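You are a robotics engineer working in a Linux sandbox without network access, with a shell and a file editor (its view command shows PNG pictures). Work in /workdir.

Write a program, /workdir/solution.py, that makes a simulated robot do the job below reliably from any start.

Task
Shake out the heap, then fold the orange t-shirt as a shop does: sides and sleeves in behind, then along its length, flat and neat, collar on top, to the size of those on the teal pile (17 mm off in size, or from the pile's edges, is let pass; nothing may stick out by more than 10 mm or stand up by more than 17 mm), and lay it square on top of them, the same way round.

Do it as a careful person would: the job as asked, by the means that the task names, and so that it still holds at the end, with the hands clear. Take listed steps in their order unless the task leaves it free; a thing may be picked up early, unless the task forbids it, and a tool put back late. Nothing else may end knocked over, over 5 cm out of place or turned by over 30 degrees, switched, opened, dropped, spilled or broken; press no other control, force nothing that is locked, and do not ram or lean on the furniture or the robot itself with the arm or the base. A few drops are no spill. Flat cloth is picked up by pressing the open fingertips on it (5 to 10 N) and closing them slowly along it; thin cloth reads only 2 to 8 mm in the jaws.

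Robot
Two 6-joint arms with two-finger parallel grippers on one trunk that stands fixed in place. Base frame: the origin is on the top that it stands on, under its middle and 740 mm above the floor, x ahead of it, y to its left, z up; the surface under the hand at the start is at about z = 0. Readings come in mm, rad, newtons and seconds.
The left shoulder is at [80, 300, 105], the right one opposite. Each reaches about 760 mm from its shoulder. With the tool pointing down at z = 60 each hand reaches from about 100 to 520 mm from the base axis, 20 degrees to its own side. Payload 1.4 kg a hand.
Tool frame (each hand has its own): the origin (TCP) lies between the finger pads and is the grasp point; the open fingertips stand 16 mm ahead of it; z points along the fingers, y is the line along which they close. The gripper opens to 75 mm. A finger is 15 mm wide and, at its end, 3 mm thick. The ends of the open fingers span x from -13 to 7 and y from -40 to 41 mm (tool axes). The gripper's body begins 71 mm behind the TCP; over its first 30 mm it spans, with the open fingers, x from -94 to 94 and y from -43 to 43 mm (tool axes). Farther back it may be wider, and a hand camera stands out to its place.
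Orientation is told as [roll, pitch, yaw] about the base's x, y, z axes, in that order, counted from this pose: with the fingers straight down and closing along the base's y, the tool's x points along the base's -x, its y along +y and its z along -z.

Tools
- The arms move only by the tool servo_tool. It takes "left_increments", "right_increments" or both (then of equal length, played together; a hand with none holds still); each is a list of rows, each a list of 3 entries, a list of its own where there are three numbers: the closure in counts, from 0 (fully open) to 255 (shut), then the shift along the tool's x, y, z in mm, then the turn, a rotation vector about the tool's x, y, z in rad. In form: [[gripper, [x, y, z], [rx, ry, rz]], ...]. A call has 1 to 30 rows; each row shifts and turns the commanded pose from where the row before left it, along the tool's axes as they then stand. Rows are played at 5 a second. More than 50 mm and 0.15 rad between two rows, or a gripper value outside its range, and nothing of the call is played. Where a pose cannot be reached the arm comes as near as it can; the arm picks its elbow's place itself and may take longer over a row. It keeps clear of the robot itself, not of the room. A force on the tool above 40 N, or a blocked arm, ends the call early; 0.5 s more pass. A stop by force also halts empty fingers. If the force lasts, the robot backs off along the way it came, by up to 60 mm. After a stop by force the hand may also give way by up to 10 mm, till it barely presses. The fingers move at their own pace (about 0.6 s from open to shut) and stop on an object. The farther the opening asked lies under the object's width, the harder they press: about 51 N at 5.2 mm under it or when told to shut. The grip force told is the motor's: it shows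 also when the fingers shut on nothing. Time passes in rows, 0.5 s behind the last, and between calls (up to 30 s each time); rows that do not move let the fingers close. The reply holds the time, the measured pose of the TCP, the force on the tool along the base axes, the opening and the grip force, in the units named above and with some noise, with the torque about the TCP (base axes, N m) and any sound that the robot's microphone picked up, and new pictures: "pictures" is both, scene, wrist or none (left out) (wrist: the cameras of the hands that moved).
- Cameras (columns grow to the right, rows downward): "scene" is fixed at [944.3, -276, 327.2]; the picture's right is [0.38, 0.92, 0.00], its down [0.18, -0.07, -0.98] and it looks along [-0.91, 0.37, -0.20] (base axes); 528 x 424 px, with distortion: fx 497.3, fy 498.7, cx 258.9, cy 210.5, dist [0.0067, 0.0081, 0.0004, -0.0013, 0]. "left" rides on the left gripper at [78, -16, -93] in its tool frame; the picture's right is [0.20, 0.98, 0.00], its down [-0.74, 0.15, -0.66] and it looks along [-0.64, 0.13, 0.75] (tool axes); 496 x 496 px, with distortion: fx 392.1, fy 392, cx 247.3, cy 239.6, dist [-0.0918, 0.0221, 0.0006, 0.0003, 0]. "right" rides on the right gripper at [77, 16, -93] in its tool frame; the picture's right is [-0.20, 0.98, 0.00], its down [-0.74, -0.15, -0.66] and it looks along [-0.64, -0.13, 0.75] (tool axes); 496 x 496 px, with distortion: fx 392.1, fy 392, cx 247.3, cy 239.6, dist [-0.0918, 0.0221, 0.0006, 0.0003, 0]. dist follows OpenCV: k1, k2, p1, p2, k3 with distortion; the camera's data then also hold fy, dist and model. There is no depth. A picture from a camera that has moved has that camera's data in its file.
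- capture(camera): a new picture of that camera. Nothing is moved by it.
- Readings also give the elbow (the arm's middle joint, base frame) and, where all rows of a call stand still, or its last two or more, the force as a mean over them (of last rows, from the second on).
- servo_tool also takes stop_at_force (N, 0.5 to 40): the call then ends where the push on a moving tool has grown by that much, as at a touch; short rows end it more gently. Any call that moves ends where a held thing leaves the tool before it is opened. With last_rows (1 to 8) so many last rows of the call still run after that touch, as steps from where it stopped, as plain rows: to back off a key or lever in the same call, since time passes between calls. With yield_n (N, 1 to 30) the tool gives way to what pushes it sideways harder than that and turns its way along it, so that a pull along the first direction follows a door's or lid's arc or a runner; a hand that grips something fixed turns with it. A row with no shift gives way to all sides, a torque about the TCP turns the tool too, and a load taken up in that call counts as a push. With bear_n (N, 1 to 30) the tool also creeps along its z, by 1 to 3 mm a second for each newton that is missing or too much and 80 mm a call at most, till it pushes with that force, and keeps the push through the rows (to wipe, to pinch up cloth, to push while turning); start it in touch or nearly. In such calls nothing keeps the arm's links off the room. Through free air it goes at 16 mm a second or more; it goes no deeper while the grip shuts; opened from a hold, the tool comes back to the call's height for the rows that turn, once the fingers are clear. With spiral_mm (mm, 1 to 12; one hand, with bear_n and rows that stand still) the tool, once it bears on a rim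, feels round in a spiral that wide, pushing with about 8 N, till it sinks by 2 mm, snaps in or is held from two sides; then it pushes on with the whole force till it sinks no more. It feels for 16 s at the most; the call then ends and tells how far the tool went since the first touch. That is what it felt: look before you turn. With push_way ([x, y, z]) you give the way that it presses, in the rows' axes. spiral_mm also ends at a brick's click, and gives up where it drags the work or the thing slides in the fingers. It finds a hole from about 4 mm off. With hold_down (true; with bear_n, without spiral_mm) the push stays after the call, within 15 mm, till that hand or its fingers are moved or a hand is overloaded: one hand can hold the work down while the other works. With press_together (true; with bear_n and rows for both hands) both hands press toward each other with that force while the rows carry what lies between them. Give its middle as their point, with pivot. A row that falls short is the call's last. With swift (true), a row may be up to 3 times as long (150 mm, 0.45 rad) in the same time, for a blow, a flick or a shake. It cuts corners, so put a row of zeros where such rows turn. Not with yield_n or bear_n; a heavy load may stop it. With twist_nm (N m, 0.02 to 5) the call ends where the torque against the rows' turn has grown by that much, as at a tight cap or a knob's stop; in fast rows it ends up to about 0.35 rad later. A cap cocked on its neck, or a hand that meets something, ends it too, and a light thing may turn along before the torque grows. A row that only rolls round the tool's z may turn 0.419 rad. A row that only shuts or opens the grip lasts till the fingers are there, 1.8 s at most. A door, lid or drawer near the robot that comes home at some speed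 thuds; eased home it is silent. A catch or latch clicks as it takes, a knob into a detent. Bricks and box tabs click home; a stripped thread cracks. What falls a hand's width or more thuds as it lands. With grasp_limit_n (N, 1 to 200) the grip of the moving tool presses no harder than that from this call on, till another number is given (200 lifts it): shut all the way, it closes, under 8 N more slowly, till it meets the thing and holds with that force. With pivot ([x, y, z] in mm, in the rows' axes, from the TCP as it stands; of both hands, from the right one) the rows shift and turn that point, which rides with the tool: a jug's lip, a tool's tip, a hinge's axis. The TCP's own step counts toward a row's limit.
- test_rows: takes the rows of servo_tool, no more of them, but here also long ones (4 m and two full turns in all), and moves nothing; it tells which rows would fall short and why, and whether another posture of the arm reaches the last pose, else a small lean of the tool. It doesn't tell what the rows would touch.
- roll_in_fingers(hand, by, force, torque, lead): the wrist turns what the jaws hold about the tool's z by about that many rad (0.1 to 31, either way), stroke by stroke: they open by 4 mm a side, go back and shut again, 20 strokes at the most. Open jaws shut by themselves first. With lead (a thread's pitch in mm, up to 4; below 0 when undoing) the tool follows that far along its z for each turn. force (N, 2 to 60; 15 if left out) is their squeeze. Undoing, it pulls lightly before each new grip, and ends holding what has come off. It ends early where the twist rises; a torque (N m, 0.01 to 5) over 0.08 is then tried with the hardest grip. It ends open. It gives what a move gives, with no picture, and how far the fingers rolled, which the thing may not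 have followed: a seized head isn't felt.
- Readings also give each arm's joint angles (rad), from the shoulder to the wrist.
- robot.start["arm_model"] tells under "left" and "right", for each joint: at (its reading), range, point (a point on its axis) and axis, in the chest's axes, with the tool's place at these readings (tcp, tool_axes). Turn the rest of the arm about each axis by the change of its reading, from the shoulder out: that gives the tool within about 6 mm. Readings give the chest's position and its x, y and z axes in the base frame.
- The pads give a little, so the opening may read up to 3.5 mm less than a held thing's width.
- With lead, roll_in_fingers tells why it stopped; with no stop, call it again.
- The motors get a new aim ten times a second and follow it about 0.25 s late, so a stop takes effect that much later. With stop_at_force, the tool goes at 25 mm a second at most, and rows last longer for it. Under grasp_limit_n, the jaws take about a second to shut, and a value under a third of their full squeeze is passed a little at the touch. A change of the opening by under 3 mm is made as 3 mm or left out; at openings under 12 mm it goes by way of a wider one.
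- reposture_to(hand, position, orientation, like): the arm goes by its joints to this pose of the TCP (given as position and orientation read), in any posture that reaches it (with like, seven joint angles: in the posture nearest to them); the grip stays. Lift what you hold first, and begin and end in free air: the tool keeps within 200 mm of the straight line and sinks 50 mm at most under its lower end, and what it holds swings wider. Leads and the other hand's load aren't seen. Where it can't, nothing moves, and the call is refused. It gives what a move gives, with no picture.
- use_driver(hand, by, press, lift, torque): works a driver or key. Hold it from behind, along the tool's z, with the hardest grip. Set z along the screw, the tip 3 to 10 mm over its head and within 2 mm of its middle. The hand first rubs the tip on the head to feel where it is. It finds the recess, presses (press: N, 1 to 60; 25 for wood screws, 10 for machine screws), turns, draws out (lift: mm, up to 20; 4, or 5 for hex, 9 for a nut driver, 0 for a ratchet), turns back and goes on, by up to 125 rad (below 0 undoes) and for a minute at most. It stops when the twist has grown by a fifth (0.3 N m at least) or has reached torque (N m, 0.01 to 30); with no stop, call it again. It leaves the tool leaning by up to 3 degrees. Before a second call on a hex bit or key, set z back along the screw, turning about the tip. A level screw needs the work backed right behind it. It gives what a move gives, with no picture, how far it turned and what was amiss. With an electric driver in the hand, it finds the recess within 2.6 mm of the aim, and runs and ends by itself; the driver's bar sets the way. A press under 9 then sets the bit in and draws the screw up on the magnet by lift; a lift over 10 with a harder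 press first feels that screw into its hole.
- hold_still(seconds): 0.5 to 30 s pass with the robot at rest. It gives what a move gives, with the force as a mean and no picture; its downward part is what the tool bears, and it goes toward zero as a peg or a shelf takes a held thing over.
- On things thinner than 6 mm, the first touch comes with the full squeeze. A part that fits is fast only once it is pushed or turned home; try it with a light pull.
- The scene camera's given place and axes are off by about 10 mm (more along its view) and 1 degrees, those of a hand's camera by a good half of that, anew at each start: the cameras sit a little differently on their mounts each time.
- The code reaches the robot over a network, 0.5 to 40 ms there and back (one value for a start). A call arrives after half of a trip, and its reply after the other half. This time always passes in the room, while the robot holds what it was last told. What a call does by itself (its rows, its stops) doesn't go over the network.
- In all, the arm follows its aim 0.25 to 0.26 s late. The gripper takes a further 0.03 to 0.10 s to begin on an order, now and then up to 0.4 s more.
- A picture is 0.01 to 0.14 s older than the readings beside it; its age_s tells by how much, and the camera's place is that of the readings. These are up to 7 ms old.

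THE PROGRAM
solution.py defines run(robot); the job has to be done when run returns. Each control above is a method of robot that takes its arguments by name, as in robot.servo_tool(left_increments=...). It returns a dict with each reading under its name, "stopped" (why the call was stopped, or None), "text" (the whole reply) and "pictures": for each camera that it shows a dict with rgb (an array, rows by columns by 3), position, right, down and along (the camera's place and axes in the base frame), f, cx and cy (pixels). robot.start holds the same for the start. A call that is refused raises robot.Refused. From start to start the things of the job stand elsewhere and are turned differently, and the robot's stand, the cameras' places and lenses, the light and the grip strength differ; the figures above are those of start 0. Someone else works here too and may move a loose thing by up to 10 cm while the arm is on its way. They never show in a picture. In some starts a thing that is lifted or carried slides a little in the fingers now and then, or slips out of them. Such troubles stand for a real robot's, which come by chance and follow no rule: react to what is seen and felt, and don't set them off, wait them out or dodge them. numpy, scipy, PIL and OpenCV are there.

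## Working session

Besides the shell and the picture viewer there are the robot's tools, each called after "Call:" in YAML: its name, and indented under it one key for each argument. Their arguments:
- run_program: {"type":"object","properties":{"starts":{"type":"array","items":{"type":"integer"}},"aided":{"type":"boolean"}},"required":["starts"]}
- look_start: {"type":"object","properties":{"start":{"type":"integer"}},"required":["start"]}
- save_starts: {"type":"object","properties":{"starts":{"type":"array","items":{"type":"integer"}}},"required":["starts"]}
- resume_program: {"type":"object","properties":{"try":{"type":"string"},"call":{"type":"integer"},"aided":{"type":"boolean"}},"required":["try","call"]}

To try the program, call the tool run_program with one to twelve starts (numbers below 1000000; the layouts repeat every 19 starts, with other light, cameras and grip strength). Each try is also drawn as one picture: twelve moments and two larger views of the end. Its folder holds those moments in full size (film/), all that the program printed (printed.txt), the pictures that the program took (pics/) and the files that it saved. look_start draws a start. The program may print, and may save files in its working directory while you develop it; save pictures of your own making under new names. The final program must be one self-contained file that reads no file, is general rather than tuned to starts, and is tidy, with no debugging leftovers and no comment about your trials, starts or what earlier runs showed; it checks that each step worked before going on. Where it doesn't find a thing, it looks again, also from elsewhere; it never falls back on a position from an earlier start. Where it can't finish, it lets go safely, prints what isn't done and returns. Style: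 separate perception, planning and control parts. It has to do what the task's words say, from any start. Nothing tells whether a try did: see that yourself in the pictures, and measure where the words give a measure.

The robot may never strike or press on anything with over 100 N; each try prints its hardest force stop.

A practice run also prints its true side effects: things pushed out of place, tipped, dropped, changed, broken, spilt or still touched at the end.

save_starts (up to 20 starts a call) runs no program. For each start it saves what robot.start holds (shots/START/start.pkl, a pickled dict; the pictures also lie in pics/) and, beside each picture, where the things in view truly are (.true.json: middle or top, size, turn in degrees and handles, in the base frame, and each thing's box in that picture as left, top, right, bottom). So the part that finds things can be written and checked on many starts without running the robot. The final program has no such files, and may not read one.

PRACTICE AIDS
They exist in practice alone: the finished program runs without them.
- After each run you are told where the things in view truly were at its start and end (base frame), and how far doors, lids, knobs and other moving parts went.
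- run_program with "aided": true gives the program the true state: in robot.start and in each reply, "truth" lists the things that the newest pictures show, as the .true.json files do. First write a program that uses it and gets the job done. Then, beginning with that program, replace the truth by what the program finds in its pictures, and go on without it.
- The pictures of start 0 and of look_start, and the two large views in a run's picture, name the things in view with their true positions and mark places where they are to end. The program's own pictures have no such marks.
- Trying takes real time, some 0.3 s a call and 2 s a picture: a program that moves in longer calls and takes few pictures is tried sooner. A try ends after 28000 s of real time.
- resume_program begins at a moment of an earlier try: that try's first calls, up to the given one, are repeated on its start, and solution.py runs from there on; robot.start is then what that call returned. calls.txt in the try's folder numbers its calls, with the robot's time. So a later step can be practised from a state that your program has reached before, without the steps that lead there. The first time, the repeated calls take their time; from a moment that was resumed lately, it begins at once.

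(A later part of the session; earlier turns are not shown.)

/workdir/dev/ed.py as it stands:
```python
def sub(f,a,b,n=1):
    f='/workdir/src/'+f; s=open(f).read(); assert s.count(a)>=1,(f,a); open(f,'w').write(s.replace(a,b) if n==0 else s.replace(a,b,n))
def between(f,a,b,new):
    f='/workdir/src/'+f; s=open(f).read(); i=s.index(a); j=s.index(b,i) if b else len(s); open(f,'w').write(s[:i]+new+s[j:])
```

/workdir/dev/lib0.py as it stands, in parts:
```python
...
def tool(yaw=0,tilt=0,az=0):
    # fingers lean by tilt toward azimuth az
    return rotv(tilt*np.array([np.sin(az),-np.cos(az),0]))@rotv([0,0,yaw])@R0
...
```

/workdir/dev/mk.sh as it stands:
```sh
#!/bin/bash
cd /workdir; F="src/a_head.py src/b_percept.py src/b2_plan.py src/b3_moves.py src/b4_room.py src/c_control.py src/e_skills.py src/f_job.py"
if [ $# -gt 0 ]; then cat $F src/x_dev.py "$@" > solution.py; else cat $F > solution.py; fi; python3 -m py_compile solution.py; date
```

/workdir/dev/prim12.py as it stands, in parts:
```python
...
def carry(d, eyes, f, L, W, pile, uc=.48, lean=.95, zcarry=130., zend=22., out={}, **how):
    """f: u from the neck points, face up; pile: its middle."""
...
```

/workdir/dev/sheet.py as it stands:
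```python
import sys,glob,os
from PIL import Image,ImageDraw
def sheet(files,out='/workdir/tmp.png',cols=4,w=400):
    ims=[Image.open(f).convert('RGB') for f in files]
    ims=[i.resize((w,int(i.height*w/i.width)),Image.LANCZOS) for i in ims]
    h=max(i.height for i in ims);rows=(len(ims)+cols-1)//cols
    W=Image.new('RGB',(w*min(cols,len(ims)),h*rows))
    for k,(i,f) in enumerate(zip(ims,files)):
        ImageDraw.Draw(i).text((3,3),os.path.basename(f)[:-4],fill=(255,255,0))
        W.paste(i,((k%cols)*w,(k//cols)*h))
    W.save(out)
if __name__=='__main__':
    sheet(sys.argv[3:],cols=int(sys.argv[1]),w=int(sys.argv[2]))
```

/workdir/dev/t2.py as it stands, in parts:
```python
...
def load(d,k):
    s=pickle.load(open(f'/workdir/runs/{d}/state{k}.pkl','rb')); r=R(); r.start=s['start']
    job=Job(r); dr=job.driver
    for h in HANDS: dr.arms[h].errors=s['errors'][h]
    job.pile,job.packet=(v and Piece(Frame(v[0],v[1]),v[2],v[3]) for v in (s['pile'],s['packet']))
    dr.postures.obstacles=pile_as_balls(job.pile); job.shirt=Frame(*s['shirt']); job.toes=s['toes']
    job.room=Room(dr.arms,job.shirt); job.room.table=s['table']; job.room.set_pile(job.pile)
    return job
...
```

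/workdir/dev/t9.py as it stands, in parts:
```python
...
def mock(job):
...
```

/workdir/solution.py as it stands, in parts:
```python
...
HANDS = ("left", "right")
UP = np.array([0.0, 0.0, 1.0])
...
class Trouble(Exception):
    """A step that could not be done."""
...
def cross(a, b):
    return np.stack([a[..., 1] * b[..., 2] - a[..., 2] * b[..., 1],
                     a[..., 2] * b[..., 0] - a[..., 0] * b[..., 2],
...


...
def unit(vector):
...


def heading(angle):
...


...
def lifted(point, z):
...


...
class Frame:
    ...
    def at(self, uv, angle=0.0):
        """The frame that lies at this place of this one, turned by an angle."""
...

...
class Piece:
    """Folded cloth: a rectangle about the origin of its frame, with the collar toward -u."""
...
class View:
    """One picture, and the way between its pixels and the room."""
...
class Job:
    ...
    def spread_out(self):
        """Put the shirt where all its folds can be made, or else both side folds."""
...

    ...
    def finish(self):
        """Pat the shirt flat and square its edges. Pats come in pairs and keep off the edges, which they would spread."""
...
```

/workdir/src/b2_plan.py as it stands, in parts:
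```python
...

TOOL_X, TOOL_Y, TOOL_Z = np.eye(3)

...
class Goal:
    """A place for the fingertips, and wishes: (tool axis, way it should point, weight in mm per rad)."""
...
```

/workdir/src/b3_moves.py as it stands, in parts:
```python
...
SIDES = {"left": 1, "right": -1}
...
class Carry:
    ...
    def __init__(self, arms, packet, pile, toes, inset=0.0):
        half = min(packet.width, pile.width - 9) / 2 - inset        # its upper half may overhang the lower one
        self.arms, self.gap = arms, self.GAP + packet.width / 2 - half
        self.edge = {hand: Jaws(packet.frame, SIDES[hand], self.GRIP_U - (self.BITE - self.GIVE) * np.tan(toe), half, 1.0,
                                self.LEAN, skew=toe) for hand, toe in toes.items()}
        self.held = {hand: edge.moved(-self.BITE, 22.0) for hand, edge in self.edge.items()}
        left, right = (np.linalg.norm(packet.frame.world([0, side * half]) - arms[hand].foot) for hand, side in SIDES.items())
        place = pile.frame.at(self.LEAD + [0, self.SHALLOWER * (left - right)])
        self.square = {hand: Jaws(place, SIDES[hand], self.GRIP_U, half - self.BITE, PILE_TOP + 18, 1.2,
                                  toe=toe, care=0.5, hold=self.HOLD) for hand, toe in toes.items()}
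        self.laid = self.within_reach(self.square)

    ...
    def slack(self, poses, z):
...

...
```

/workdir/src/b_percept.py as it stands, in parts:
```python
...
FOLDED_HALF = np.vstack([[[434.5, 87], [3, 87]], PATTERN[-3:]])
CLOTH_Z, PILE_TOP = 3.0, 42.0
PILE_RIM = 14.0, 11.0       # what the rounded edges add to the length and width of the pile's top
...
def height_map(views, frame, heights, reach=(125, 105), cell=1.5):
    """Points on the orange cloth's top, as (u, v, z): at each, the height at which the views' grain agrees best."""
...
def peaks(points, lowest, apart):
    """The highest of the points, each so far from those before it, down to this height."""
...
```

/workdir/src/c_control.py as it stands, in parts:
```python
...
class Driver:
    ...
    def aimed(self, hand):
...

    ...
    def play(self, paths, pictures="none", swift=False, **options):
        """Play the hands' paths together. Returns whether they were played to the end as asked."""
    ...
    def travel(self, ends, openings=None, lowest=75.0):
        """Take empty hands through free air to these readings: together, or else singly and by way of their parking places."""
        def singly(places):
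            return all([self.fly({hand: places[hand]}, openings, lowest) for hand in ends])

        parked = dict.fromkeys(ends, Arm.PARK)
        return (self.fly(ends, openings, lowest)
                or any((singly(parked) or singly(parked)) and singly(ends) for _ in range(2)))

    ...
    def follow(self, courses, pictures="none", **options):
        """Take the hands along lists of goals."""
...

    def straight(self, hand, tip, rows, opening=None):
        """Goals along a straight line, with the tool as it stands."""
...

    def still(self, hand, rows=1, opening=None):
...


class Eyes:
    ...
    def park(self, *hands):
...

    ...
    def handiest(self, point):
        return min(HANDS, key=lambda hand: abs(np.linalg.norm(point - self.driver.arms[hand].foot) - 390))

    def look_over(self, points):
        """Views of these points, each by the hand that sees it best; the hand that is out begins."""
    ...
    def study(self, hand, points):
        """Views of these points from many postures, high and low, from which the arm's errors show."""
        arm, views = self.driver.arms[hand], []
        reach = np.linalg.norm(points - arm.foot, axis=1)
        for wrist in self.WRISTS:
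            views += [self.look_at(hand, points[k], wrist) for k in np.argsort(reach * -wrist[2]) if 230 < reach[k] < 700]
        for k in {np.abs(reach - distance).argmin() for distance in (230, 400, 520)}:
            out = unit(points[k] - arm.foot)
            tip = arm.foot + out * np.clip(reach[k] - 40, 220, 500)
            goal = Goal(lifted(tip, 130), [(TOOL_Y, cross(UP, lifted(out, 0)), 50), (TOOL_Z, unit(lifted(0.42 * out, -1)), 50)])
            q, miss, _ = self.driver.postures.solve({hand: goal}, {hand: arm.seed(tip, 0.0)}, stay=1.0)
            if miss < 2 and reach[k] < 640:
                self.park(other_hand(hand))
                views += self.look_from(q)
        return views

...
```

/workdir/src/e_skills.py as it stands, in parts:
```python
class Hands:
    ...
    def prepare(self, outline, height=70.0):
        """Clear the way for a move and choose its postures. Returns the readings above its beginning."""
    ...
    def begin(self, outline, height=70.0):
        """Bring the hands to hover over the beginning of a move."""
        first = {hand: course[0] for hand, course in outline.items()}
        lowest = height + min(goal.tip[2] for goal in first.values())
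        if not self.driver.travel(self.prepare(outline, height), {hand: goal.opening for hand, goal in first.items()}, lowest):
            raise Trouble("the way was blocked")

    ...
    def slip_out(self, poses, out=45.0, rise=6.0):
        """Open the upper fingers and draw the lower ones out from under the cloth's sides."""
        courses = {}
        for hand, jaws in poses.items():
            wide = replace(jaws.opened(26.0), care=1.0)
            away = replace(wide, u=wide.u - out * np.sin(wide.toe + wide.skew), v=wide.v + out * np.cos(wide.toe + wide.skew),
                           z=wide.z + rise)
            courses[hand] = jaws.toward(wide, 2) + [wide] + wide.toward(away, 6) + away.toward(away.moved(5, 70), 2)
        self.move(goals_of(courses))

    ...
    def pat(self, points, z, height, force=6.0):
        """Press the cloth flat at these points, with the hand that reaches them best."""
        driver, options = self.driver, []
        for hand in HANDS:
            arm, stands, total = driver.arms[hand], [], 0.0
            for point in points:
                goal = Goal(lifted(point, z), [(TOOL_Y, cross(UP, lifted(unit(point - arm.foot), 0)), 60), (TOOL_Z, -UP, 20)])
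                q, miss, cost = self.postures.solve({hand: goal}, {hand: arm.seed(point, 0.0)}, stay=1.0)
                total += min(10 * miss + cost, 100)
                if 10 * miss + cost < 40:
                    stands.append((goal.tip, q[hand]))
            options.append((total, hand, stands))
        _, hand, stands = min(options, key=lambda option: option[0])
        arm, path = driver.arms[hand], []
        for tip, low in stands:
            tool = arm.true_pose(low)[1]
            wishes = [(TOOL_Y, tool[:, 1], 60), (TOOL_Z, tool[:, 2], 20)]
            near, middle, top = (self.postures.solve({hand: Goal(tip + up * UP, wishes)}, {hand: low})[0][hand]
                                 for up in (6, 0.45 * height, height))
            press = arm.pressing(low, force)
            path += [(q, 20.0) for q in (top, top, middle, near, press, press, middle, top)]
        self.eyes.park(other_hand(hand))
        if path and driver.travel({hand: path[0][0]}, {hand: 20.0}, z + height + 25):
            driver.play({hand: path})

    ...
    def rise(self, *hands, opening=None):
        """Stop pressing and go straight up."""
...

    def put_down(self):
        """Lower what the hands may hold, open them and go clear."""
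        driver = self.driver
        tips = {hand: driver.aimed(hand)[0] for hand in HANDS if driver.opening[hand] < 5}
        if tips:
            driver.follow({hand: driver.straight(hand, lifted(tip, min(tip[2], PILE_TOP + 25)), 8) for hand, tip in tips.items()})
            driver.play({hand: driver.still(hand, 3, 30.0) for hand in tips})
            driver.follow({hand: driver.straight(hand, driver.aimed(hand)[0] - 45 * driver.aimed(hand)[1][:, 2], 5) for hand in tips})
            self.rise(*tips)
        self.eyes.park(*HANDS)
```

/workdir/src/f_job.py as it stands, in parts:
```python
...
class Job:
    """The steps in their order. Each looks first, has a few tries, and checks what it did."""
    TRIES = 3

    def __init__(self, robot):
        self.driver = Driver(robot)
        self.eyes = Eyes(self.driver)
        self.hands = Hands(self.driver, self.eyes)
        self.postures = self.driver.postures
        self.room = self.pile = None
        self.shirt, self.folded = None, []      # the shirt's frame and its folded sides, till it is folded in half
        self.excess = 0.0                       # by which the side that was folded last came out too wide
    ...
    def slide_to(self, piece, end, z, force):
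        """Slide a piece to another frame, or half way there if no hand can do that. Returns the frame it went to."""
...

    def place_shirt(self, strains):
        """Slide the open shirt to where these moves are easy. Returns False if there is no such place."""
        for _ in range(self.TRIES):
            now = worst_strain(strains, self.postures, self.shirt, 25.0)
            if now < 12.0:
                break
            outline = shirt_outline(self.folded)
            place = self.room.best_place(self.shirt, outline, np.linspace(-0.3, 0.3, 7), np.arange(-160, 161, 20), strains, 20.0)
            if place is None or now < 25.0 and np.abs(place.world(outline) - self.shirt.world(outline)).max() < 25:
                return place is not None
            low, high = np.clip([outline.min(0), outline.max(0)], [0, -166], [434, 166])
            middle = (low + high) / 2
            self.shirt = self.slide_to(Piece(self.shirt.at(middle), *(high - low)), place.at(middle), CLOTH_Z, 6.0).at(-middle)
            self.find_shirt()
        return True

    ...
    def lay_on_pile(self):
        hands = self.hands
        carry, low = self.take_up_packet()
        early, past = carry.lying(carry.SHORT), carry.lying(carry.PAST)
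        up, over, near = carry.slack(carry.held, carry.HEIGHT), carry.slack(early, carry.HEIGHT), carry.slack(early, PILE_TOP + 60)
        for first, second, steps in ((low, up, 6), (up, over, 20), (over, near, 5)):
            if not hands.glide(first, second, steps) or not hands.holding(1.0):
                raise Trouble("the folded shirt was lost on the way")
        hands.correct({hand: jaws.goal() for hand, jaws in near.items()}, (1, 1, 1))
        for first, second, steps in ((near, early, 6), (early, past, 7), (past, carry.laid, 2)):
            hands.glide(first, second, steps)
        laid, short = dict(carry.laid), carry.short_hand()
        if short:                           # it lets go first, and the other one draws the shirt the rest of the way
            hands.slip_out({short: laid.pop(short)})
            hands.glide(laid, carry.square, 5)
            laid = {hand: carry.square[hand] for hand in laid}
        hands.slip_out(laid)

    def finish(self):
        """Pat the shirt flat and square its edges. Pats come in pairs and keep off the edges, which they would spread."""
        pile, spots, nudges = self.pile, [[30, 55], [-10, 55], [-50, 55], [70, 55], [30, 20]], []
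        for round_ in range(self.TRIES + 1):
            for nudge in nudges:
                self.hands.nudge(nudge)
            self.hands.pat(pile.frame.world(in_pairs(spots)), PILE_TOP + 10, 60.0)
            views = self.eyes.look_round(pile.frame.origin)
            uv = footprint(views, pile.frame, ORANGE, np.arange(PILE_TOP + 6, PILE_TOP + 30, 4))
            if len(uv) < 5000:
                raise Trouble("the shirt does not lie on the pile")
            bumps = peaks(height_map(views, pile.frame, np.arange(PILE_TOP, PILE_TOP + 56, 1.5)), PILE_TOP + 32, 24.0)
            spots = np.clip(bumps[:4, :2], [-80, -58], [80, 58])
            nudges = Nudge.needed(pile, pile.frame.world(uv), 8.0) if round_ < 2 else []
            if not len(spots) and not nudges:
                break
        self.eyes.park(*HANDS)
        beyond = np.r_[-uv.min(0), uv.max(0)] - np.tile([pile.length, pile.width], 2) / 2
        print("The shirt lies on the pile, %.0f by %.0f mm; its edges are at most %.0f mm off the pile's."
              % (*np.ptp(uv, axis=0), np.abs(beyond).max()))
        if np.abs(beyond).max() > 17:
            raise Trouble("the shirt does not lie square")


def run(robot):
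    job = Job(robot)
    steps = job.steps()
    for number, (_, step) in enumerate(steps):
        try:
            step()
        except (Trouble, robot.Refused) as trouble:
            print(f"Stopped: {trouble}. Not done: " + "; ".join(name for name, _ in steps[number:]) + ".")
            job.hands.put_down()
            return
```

```bash
cd /workdir; cat > /tmp/ed3.py <<'EOF'
exec(open('/workdir/dev/ed.py').read())
sub('b2_plan.py','TOOL_X, TOOL_Y, TOOL_Z = np.eye(3)','TOOL_Y, TOOL_Z = np.eye(3)[1:]')
sub('b3_moves.py','''arms[hand].foot) for hand, side in SIDES.items())
        place''','''arms[hand].foot)
                       for hand, side in SIDES.items())
        place''')
sub('c_control.py','"""Take empty hands through free air to these readings: together, or else singly and by way of their parking places."""','"""Take empty hands through free air to these readings: together, or else singly by their parking places."""')
sub('c_control.py','''cross(UP, lifted(out, 0)), 50), (TOOL_Z, unit(lifted(0.42 * out, -1)), 50)])''','''cross(UP, lifted(out, 0)), 50),
                                           (TOOL_Z, unit(lifted(0.42 * out, -1)), 50)])''')
sub('e_skills.py','''        if not self.driver.travel(self.prepare(outline, height), {hand: goal.opening for hand, goal in first.items()}, lowest):''','''        openings = {hand: goal.opening for hand, goal in first.items()}
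        if not self.driver.travel(self.prepare(outline, height), openings, lowest):''')
sub('e_skills.py','''            away = replace(wide, u=wide.u - out * np.sin(wide.toe + wide.skew), v=wide.v + out * np.cos(wide.toe + wide.skew),
                           z=wide.z + rise)''','''            across, along = out * heading(wide.toe + wide.skew)
            away = replace(wide, u=wide.u - along, v=wide.v + across, z=wide.z + rise)''')
sub('e_skills.py','''                goal = Goal(lifted(point, z), [(TOOL_Y, cross(UP, lifted(unit(point - arm.foot), 0)), 60), (TOOL_Z, -UP, 20)])''','''                across = cross(UP, lifted(unit(point - arm.foot), 0))
                goal = Goal(lifted(point, z), [(TOOL_Y, across, 60), (TOOL_Z, -UP, 20)])''')
between('e_skills.py','    def put_down(self):',None,'''    def put_down(self):
        """Lower what the hands may hold, open them and go clear."""
        driver = self.driver
        shut = {hand: driver.aimed(hand) for hand in HANDS if driver.opening[hand] < 5}
        if shut:
            low = {hand: lifted(tip, min(tip[2], PILE_TOP + 25)) for hand, (tip, _) in shut.items()}
            driver.follow({hand: driver.straight(hand, low[hand], 8) for hand in shut})
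            driver.play({hand: driver.still(hand, 3, 30.0) for hand in shut})
            driver.follow({hand: driver.straight(hand, low[hand] - 45 * tool[:, 2], 5) for hand, (_, tool) in shut.items()})
            self.rise(*shut)
        self.eyes.park(*HANDS)
''')
sub('f_job.py','''np.linspace(-0.3, 0.3, 7), np.arange(-160, 161, 20), strains, 20.0)''','''np.linspace(-0.3, 0.3, 7), np.arange(-160, 161, 20),
                                         strains, 20.0)''')
sub('f_job.py','''            self.shirt = self.slide_to(Piece(self.shirt.at(middle), *(high - low)), place.at(middle), CLOTH_Z, 6.0).at(-middle)''','''            body = Piece(self.shirt.at(middle), *(high - low))
            self.shirt = self.slide_to(body, place.at(middle), CLOTH_Z, 6.0).at(-middle)''')
sub('f_job.py','''        up, over, near = carry.slack(carry.held, carry.HEIGHT), carry.slack(early, carry.HEIGHT), carry.slack(early, PILE_TOP + 60)''','''        up, over = (carry.slack(poses, carry.HEIGHT) for poses in (carry.held, early))
        near = carry.slack(early, PILE_TOP + 60)''')
sub('f_job.py','''            bumps = peaks(height_map(views, pile.frame, np.arange(PILE_TOP, PILE_TOP + 56, 1.5)), PILE_TOP + 32, 24.0)
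            spots = np.clip(bumps[:4, :2], [-80, -58], [80, 58])''','''            top = height_map(views, pile.frame, np.arange(PILE_TOP, PILE_TOP + 56, 1.5))
            spots = np.clip(peaks(top, PILE_TOP + 32, 24.0)[:4, :2], [-80, -58], [80, 58])''')
between('f_job.py','        beyond = np.r_[-uv.min(0)','\n\ndef run(robot)','''        self.judge(uv, top[:, 2].max(initial=PILE_TOP) - PILE_TOP)

    def judge(self, uv, thickness):
        """Hold the points that the shirt covers, and its greatest thickness, against the teal shirts."""
        size, wanted = np.ptp(uv, axis=0), np.array([self.pile.length, self.pile.width])
        off = np.abs(np.r_[-uv.min(0), uv.max(0)] - np.tile(wanted, 2) / 2).max()
        print(f"The shirt lies on the pile, {size[0]:.0f} by {size[1]:.0f} mm and at most {thickness:.0f} mm thick; "
              f"its edges are at most {off:.0f} mm off the pile's.")
        if max(off, *np.abs(size - wanted), thickness - FOLDED_THICKNESS) > self.LET_PASS:
            raise Trouble("the shirt does not lie flat and square")
''')
sub('f_job.py','    TRIES = 3\n','    TRIES, LET_PASS = 3, 17.0\n')
sub('b_percept.py','CLOTH_Z, PILE_TOP = 3.0, 42.0','CLOTH_Z, FOLDED_THICKNESS, PILE_TOP = 3.0, 21.0, 42.0')
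EOF
python3 /tmp/ed3.py; dev/mk.sh; python3 dev/t9.py 055_start88 | tail -4; cat dev/t9.py; tail -50 solution.py
```

```text
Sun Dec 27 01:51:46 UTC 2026
   call 3 [-4. 27. 60.] [ 15. -95.  60.]
   call 11 [-4. 27. 60.] [  26. -139.  148.]
   call 6 [ 6. 59. 60.] [  26. -139.  148.]
   call 11 [-27.  90. 148.] [  26. -139.  148.]
exec(open('/workdir/dev/t2.py').read().split("if __name__")[0])
def mock(job):
    dr=job.driver
    def servo_tool(**k):
        r=dict(dr.reply); r['stopped']=None; r['text']=''
        for h in HANDS:
            r[h+'_joint angles']=np.insert(dr.aim[h],2,0.); r[h+'_gripper_width']=max(dr.opening[h],6.5)
        print('   call',len(next(v for n,v in k.items() if 'incr' in n)),*[np.r_[job.pile.frame.local(dr.aimed(h)[0]),dr.aimed(h)[0][2]].round() for h in HANDS])
        return r
    dr.robot.servo_tool=servo_tool
    job.find_pile=lambda *a:0; job.find_packet=lambda:0
for d in sys.argv[1:]:
    job=load(d,6); mock(job); print(d); job.lay_on_pile()
                raise Trouble("the folded shirt was lost on the way")
        hands.correct({hand: jaws.goal() for hand, jaws in near.items()}, (1, 1, 1))
        for first, second, steps in ((near, early, 6), (early, past, 7), (past, carry.laid, 2)):
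            hands.glide(first, second, steps)
        laid, short = dict(carry.laid), carry.short_hand()
        if short:                           # it lets go first, and the other one draws the shirt the rest of the way
            hands.slip_out({short: laid.pop(short)})
            hands.glide(laid, carry.square, 5)
            laid = {hand: carry.square[hand] for hand in laid}
        hands.slip_out(laid)

    def finish(self):
        """Pat the shirt flat and square its edges. Pats come in pairs and keep off the edges, which they would spread."""
        pile, spots, nudges = self.pile, [[30, 55], [-10, 55], [-50, 55], [70, 55], [30, 20]], []
        for round_ in range(self.TRIES + 1):
            for nudge in nudges:
                self.hands.nudge(nudge)
            self.hands.pat(pile.frame.world(in_pairs(spots)), PILE_TOP + 10, 60.0)
            views = self.eyes.look_round(pile.frame.origin)
            uv = footprint(views, pile.frame, ORANGE, np.arange(PILE_TOP + 6, PILE_TOP + 30, 4))
            if len(uv) < 5000:
                raise Trouble("the shirt does not lie on the pile")
            top = height_map(views, pile.frame, np.arange(PILE_TOP, PILE_TOP + 56, 1.5))
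            spots = np.clip(peaks(top, PILE_TOP + 32, 24.0)[:4, :2], [-80, -58], [80, 58])
            nudges = Nudge.needed(pile, pile.frame.world(uv), 8.0) if round_ < 2 else []
            if not len(spots) and not nudges:
                break
        self.eyes.park(*HANDS)
        self.judge(uv, top[:, 2].max(initial=PILE_TOP) - PILE_TOP)

    def judge(self, uv, thickness):
        """Hold the points that the shirt covers, and its greatest thickness, against the teal shirts."""
        size, wanted = np.ptp(uv, axis=0), np.array([self.pile.length, self.pile.width])
        off = np.abs(np.r_[-uv.min(0), uv.max(0)] - np.tile(wanted, 2) / 2).max()
        print(f"The shirt lies on the pile, {size[0]:.0f} by {size[1]:.0f} mm and at most {thickness:.0f} mm thick; "
              f"its edges are at most {off:.0f} mm off the pile's.")
        if max(off, *np.abs(size - wanted), thickness - FOLDED_THICKNESS) > self.LET_PASS:
            raise Trouble("the shirt does not lie flat and square")


def run(robot):
    job = Job(robot)
    steps = job.steps()
    for number, (_, step) in enumerate(steps):
        try:
            step()
        except (Trouble, robot.Refused) as trouble:
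            print(f"Stopped: {trouble}. Not done: " + "; ".join(name for name, _ in steps[number:]) + ".")
            job.hands.put_down()
            return
```

```bash
cd /workdir; cat > dev/t15.py <<'EOF'
exec(open('/workdir/dev/t9.py').read().split("for d in sys.argv")[0])
d='063_start113'; job=load(d,7); mock(job)
def mk(t):
    v=View.__new__(View); v.rgb,v.labels,v.lens,v.distortion,v.given=t; v.arm=None; return v
views=[mk(t) for t in pickle.load(open(f'/workdir/runs/{d}/final.pkl','rb'))]
job.eyes.look_round=lambda m: views
import io,contextlib
b=io.StringIO()
with contextlib.redirect_stdout(b):
    job.finish(); job.driver.opening['left']=0.; job.hands.put_down()
print([l for l in b.getvalue().split('\n') if 'call' not in l], b.getvalue().count('call'))
job=load('063_start108',1); mock(job); job.find_shirt=lambda:0
with contextlib.redirect_stdout(b): job.spread_out()
print(job.shirt)
EOF
python3 dev/t15.py && cp solution.py sol_v3_tidy.py
```

```text
["The shirt lies on the pile, 236 by 182 mm and at most 32 mm thick; its edges are at most 8 mm off the pile's.", ''] 12
Frame(origin=array([102.1 , -26.71]), angle=np.float64(0.10614222931277685))
```

Call:
run_program:
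  starts: [119,120,121,122,123,124,125,126,127,128,129,130]
  aided: false

```text
start 119: the program ran to its end; ended at 489 s after 266 calls; force stops 0; side effects: none; picture: runs/064_start119/film.png
truly, at the start (base frame, mm): orange t-shirt middle [277.0, 8.0, 2.0], its own corners (two of the hem, then the upper outer ends) [[502.0, 183.0, 2.0], [514.0, -150.0, 2.0], [171.0, -249.0, 3.0], [153.0, 256.0, 3.0]], the middle of its top edge [74.0, 0.0, 2.0], 100% lying open; folded teal t-shirt middle [352.0, 366.0, 31.0], turned 92.0 degrees; folded teal t-shirt middle [342.0, 361.0, 10.0], turned 90.0 degrees
truly, at the end (base frame, mm): orange t-shirt middle [366.0, 359.0, 54.0], its own corners (two of the hem, then the upper outer ends) [[301.0, 289.0, 47.0], [304.0, 422.0, 46.0], [321.0, 298.0, 63.0], [385.0, 364.0, 46.0]], the middle of its top edge [248.0, 357.0, 43.0], 27% lying open; folded teal t-shirt middle [352.0, 366.0, 31.0], turned 92.0 degrees; folded teal t-shirt middle [342.0, 361.0, 10.0], turned 90.0 degrees
The shirt lies on the pile, 231 by 183 mm and at most 30 mm thick; its edges are at most 6 mm off the pile's.

start 120: the program ran to its end; ended at 629 s after 340 calls; force stops 0; side effects: none; picture: runs/064_start120/film.png
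truly, at the start (base frame, mm): orange t-shirt middle [297.0, -73.0, 2.0], its own corners (two of the hem, then the upper outer ends) [[528.0, 94.0, 2.0], [529.0, -239.0, 2.0], [183.0, -326.0, 3.0], [181.0, 179.0, 3.0]], the middle of its top edge [94.0, -74.0, 2.0], 100% lying open; folded teal t-shirt middle [396.0, 424.0, 31.0], turned 89.0 degrees; folded teal t-shirt middle [386.0, 422.0, 10.0], turned 87.0 degrees
truly, at the end (base frame, mm): orange t-shirt middle [408.0, 424.0, 56.0], its own corners (two of the hem, then the upper outer ends) [[360.0, 351.0, 48.0], [347.0, 484.0, 47.0], [365.0, 375.0, 66.0], [428.0, 419.0, 55.0]], the middle of its top edge [291.0, 426.0, 43.0], 26% lying open; folded teal t-shirt middle [396.0, 424.0, 31.0], turned 89.0 degrees; folded teal t-shirt middle [386.0, 421.0, 10.0], turned 87.0 degrees
The shirt lies on the pile, 219 by 194 mm and at most 34 mm thick; its edges are at most 13 mm off the pile's.

start 121: the program ran to its end; ended at 259 s after 164 calls; force stops 0; side effects: none; picture: runs/064_start121/film.png
truly, at the start (base frame, mm): orange t-shirt middle [275.0, 18.0, 2.0], its own corners (two of the hem, then the upper outer ends) [[521.0, 161.0, 2.0], [489.0, -170.0, 2.0], [136.0, -223.0, 3.0], [185.0, 280.0, 3.0]], the middle of its top edge [73.0, 37.0, 2.0], 100% lying open; folded teal t-shirt middle [357.0, 452.0, 31.0], turned 79.0 degrees; folded teal t-shirt middle [347.0, 454.0, 10.0], turned 76.0 degrees
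truly, at the end (base frame, mm): orange t-shirt middle [263.0, 10.0, 9.0], its own corners (two of the hem, then the upper outer ends) [[494.0, 60.0, 7.0], [435.0, 4.0, 15.0], [170.0, -117.0, 1.0], [149.0, -38.0, 31.0]], the middle of its top edge [73.0, 20.0, 2.0], 45% lying open; folded teal t-shirt middle [357.0, 452.0, 31.0], turned 79.0 degrees; folded teal t-shirt middle [347.0, 454.0, 10.0], turned 76.0 degrees
Stopped: the shirt does not lie as it should. Not done: folding the shirt along its length; turning it the same way round as the pile; laying it on the pile; flattening it square on the pile.

start 122: the program ran to its end; ended at 520 s after 273 calls; force stops 0; side effects: none; picture: runs/064_start122/film.png
truly, at the start (base frame, mm): orange t-shirt middle [298.0, -3.0, 2.0], its own corners (two of the hem, then the upper outer ends) [[553.0, 124.0, 2.0], [500.0, -204.0, 2.0], [144.0, -234.0, 3.0], [225.0, 264.0, 3.0]], the middle of its top edge [98.0, 29.0, 2.0], 100% lying open; folded teal t-shirt middle [388.0, 449.0, 31.0], turned 66.0 degrees; folded teal t-shirt middle [379.0, 444.0, 10.0], turned 64.0 degrees
truly, at the end (base frame, mm): orange t-shirt middle [402.0, 444.0, 54.0], its own corners (two of the hem, then the upper outer ends) [[318.0, 415.0, 47.0], [381.0, 537.0, 47.0], [331.0, 414.0, 62.0], [387.0, 494.0, 46.0]], the middle of its top edge [293.0, 488.0, 43.0], 28% lying open; folded teal t-shirt middle [388.0, 449.0, 31.0], turned 66.0 degrees; folded teal t-shirt middle [379.0, 444.0, 10.0], turned 64.0 degrees
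The shirt lies on the pile, 234 by 196 mm and at most 32 mm thick; its edges are at most 4 mm off the pile's.

start 123: the program ran to its end; ended at 531 s after 286 calls; force stops 0; side effects: none; picture: runs/064_start123/film.png
truly, at the start (base frame, mm): orange t-shirt middle [277.0, 8.0, 2.0], its own corners (two of the hem, then the upper outer ends) [[520.0, 157.0, 2.0], [495.0, -175.0, 2.0], [143.0, -235.0, 3.0], [181.0, 269.0, 3.0]], the middle of its top edge [75.0, 24.0, 2.0], 100% lying open; folded teal t-shirt middle [272.0, 439.0, 31.0], turned 125.0 degrees; folded teal t-shirt middle [268.0, 434.0, 10.0], turned 123.0 degrees
truly, at the end (base frame, mm): orange t-shirt middle [284.0, 456.0, 56.0], its own corners (two of the hem, then the upper outer ends) [[266.0, 372.0, 48.0], [213.0, 472.0, 48.0], [286.0, 377.0, 64.0], [275.0, 478.0, 49.0]], the middle of its top edge [188.0, 392.0, 43.0], 26% lying open; folded teal t-shirt middle [272.0, 439.0, 31.0], turned 126.0 degrees; folded teal t-shirt middle [268.0, 434.0, 10.0], turned 123.0 degrees
The shirt lies on the pile, 228 by 180 mm and at most 32 mm thick; its edges are at most 17 mm off the pile's.

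start 124: the program ran to its end; ended at 630 s after 346 calls; force stops 0; side effects: none; picture: runs/064_start124/film.png
truly, at the start (base frame, mm): orange t-shirt middle [295.0, -71.0, 2.0], its own corners (two of the hem, then the upper outer ends) [[497.0, 131.0, 2.0], [550.0, -198.0, 2.0], [222.0, -339.0, 3.0], [141.0, 159.0, 3.0]], the middle of its top edge [95.0, -104.0, 2.0], 100% lying open; folded teal t-shirt middle [302.0, 387.0, 31.0], turned 63.0 degrees; folded teal t-shirt middle [293.0, 383.0, 10.0], turned 61.0 degrees
truly, at the end (base frame, mm): orange t-shirt middle [303.0, 389.0, 53.0], its own corners (two of the hem, then the upper outer ends) [[200.0, 376.0, 48.0], [260.0, 481.0, 47.0], [239.0, 346.0, 57.0], [320.0, 402.0, 46.0]], the middle of its top edge [196.0, 425.0, 43.0], 27% lying open; folded teal t-shirt middle [298.0, 382.0, 31.0], turned 62.0 degrees; folded teal t-shirt middle [290.0, 380.0, 10.0], turned 59.0 degrees
The shirt lies on the pile, 220 by 190 mm and at most 30 mm thick; its edges are at most 15 mm off the pile's.

start 125: the program ran to its end; ended at 515 s after 284 calls; force stops 0; side effects: none; picture: runs/064_start125/film.png
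truly, at the start (base frame, mm): orange t-shirt middle [301.0, -87.0, 2.0], its own corners (two of the hem, then the upper outer ends) [[534.0, 78.0, 2.0], [531.0, -255.0, 2.0], [185.0, -338.0, 3.0], [188.0, 166.0, 3.0]], the middle of its top edge [98.0, -86.0, 2.0], 100% lying open; folded teal t-shirt middle [375.0, 354.0, 31.0], turned 110.0 degrees; folded teal t-shirt middle [367.0, 345.0, 10.0], turned 107.0 degrees
truly, at the end (base frame, mm): orange t-shirt middle [390.0, 360.0, 54.0], its own corners (two of the hem, then the upper outer ends) [[340.0, 272.0, 46.0], [302.0, 399.0, 47.0], [363.0, 301.0, 60.0], [408.0, 363.0, 47.0]], the middle of its top edge [279.0, 325.0, 43.0], 27% lying open; folded teal t-shirt middle [375.0, 354.0, 31.0], turned 110.0 degrees; folded teal t-shirt middle [367.0, 345.0, 10.0], turned 107.0 degrees
The shirt lies on the pile, 231 by 188 mm and at most 27 mm thick; its edges are at most 6 mm off the pile's.

start 126: the program ran to its end; ended at 513 s after 270 calls; force stops 0; side effects: none; picture: runs/064_start126/film.png
truly, at the start (base frame, mm): orange t-shirt middle [294.0, -8.0, 2.0], its own corners (two of the hem, then the upper outer ends) [[543.0, 131.0, 2.0], [505.0, -200.0, 2.0], [152.0, -246.0, 3.0], [208.0, 255.0, 3.0]], the middle of its top edge [92.0, 14.0, 2.0], 100% lying open; folded teal t-shirt middle [400.0, 511.0, 31.0], turned 73.0 degrees; folded teal t-shirt middle [390.0, 510.0, 10.0], turned 71.0 degrees
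truly, at the end (base frame, mm): orange t-shirt middle [408.0, 506.0, 56.0], its own corners (two of the hem, then the upper outer ends) [[334.0, 451.0, 48.0], [353.0, 570.0, 48.0], [342.0, 492.0, 54.0], [420.0, 508.0, 50.0]], the middle of its top edge [298.0, 545.0, 43.0], 26% lying open; folded teal t-shirt middle [400.0, 511.0, 31.0], turned 73.0 degrees
The shirt lies on the pile, 222 by 192 mm and at most 32 mm thick; its edges are at most 13 mm off the pile's.

start 127: the program ran to its end; ended at 521 s after 287 calls; force stops 0; side effects: none; picture: runs/064_start127/film.png
truly, at the start (base frame, mm): orange t-shirt middle [304.0, -64.0, 2.0], its own corners (two of the hem, then the upper outer ends) [[549.0, 81.0, 2.0], [520.0, -251.0, 2.0], [167.0, -306.0, 3.0], [212.0, 197.0, 3.0]], the middle of its top edge [102.0, -46.0, 2.0], 100% lying open; folded teal t-shirt middle [292.0, 377.0, 31.0], turned 78.0 degrees; folded teal t-shirt middle [282.0, 378.0, 10.0], turned 75.0 degrees
truly, at the end (base frame, mm): orange t-shirt middle [304.0, 365.0, 54.0], its own corners (two of the hem, then the upper outer ends) [[224.0, 319.0, 47.0], [260.0, 451.0, 47.0], [253.0, 315.0, 59.0], [308.0, 393.0, 50.0]], the middle of its top edge [189.0, 397.0, 43.0], 27% lying open; folded teal t-shirt middle [292.0, 377.0, 31.0], turned 78.0 degrees; folded teal t-shirt middle [282.0, 378.0, 10.0], turned 75.0 degrees
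The shirt lies on the pile, 231 by 183 mm and at most 30 mm thick; its edges are at most 7 mm off the pile's.

start 128: the program ran to its end; ended at 615 s after 321 calls; force stops 0; side effects: none; picture: runs/064_start128/film.png
truly, at the start (base frame, mm): orange t-shirt middle [334.0, -156.0, 2.0], its own corners (two of the hem, then the upper outer ends) [[558.0, 21.0, 2.0], [573.0, -312.0, 2.0], [231.0, -414.0, 3.0], [208.0, 91.0, 3.0]], the middle of its top edge [131.0, -165.0, 2.0], 100% lying open; folded teal t-shirt middle [386.0, 287.0, 31.0], turned 98.0 degrees; folded teal t-shirt middle [375.0, 277.0, 10.0], turned 95.0 degrees
truly, at the end (base frame, mm): orange t-shirt middle [400.0, 288.0, 55.0], its own corners (two of the hem, then the upper outer ends) [[339.0, 215.0, 47.0], [319.0, 343.0, 47.0], [362.0, 226.0, 63.0], [423.0, 279.0, 48.0]], the middle of its top edge [286.0, 275.0, 43.0], 27% lying open; folded teal t-shirt middle [386.0, 287.0, 31.0], turned 98.0 degrees; folded teal t-shirt middle [375.0, 277.0, 10.0], turned 95.0 degrees
The shirt lies on the pile, 230 by 188 mm and at most 32 mm thick; its edges are at most 6 mm off the pile's.

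start 129: the program ran to its end; ended at 526 s after 284 calls; force stops 0; side effects: none; picture: runs/064_start129/film.png
truly, at the start (base frame, mm): orange t-shirt middle [285.0, -42.0, 2.0], its own corners (two of the hem, then the upper outer ends) [[504.0, 140.0, 2.0], [528.0, -192.0, 2.0], [188.0, -302.0, 3.0], [152.0, 201.0, 3.0]], the middle of its top edge [83.0, -57.0, 2.0], 100% lying open; folded teal t-shirt middle [339.0, 419.0, 31.0], turned 122.0 degrees; folded teal t-shirt middle [334.0, 414.0, 10.0], turned 119.0 degrees
truly, at the end (base frame, mm): orange t-shirt middle [352.0, 429.0, 54.0], its own corners (two of the hem, then the upper outer ends) [[342.0, 335.0, 47.0], [262.0, 444.0, 47.0], [335.0, 355.0, 61.0], [339.0, 458.0, 49.0]], the middle of its top edge [249.0, 368.0, 43.0], 28% lying open; folded teal t-shirt middle [339.0, 419.0, 31.0], turned 122.0 degrees; folded teal t-shirt middle [334.0, 414.0, 10.0], turned 119.0 degrees
The shirt lies on the pile, 232 by 190 mm and at most 32 mm thick; its edges are at most 4 mm off the pile's.

start 130: the program ran to its end; ended at 839 s after 386 calls; force stops 0; side effects: none; picture: runs/064_start130/film.png
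truly, at the start (base frame, mm): orange t-shirt middle [463.0, -340.0, 2.0], its own corners (two of the hem, then the upper outer ends) [[446.0, -55.0, 2.0], [727.0, -233.0, 2.0], [614.0, -572.0, 3.0], [188.0, -301.0, 3.0]], the middle of its top edge [354.0, -511.0, 2.0], 100% lying open; folded teal t-shirt middle [219.0, 76.0, 31.0], turned 150.0 degrees; folded teal t-shirt middle [221.0, 60.0, 10.0], turned 147.0 degrees
truly, at the end (base frame, mm): orange t-shirt middle [230.0, 94.0, 55.0], its own corners (two of the hem, then the upper outer ends) [[245.0, 16.0, 47.0], [141.0, 61.0, 47.0], [241.0, 54.0, 59.0], [232.0, 133.0, 46.0]], the middle of its top edge [182.0, -16.0, 43.0], 28% lying open; folded teal t-shirt middle [219.0, 76.0, 31.0], turned 150.0 degrees; folded teal t-shirt middle [221.0, 60.0, 10.0], turned 147.0 degrees
The shirt lies on the pile, 236 by 194 mm and at most 36 mm thick; its edges are at most 4 mm off the pile's.
```

```bash
cd /workdir; cmp solution.py sol_v3_tidy.py && echo same; R=runs/064_start121; tail -45 $R/calls.txt | tr '\n' ';'; ls $R/pics/*.png | tail -40 | xargs -n1 basename | tr '\n' ' '; python3 dev/sheet.py 5 380 $(ls $R/pics/*.png | tail -34 | awk 'NR%2==0') 
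```

```text
same
120 175.6 s servo_tool;121 178.2 s servo_tool;122 179.0 s servo_tool;123 179.7 s servo_tool;124 181.1 s servo_tool;125 181.9 s servo_tool;126 182.8 s servo_tool;127 184.8 s servo_tool;128 188.8 s servo_tool;129 189.9 s servo_tool;130 191.7 s servo_tool;131 194.1 s servo_tool;132 194.8 s servo_tool;133 195.6 s servo_tool;134 198.0 s servo_tool;135 200.6 s servo_tool;136 201.3 s servo_tool;137 202.1 s servo_tool;138 204.7 s servo_tool;139 211.3 s servo_tool;140 217.8 s servo_tool;141 224.4 s servo_tool;142 226.5 s servo_tool;143 230.6 s servo_tool;144 231.3 s servo_tool;145 232.1 s servo_tool;146 234.5 s servo_tool;147 236.9 s servo_tool;148 237.7 s servo_tool;149 238.4 s servo_tool;150 239.5 s servo_tool;151 240.2 s servo_tool;152 241.0 s servo_tool;153 243.4 s servo_tool;154 245.8 s servo_tool;155 246.6 s servo_tool;156 247.3 s servo_tool;157 248.4 s servo_tool;158 249.1 s servo_tool;159 249.9 s servo_tool;160 252.3 s servo_tool;161 254.8 s servo_tool;162 255.5 s servo_tool;163 256.3 s servo_tool;164 258.8 s servo_tool;094_left.png 095_left.png 097_left.png 098_left.png 101_left.png 102_left.png 104_left.png 105_left.png 108_left.png 109_left.png 111_left.png 112_left.png 116_right.png 117_right.png 119_right.png 120_right.png 123_right.png 124_right.png 135_right.png 136_right.png 138_right.png 139_right.png 149_right.png 150_right.png 161_right.png 162_right.png 165_left.png 166_left.png 176_left.png 177_left.png 180_right.png 181_right.png 183_right.png 184_right.png 188_left.png 189_left.png 191_left.png 192_left.png 195_right.png 196_right.png 
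```

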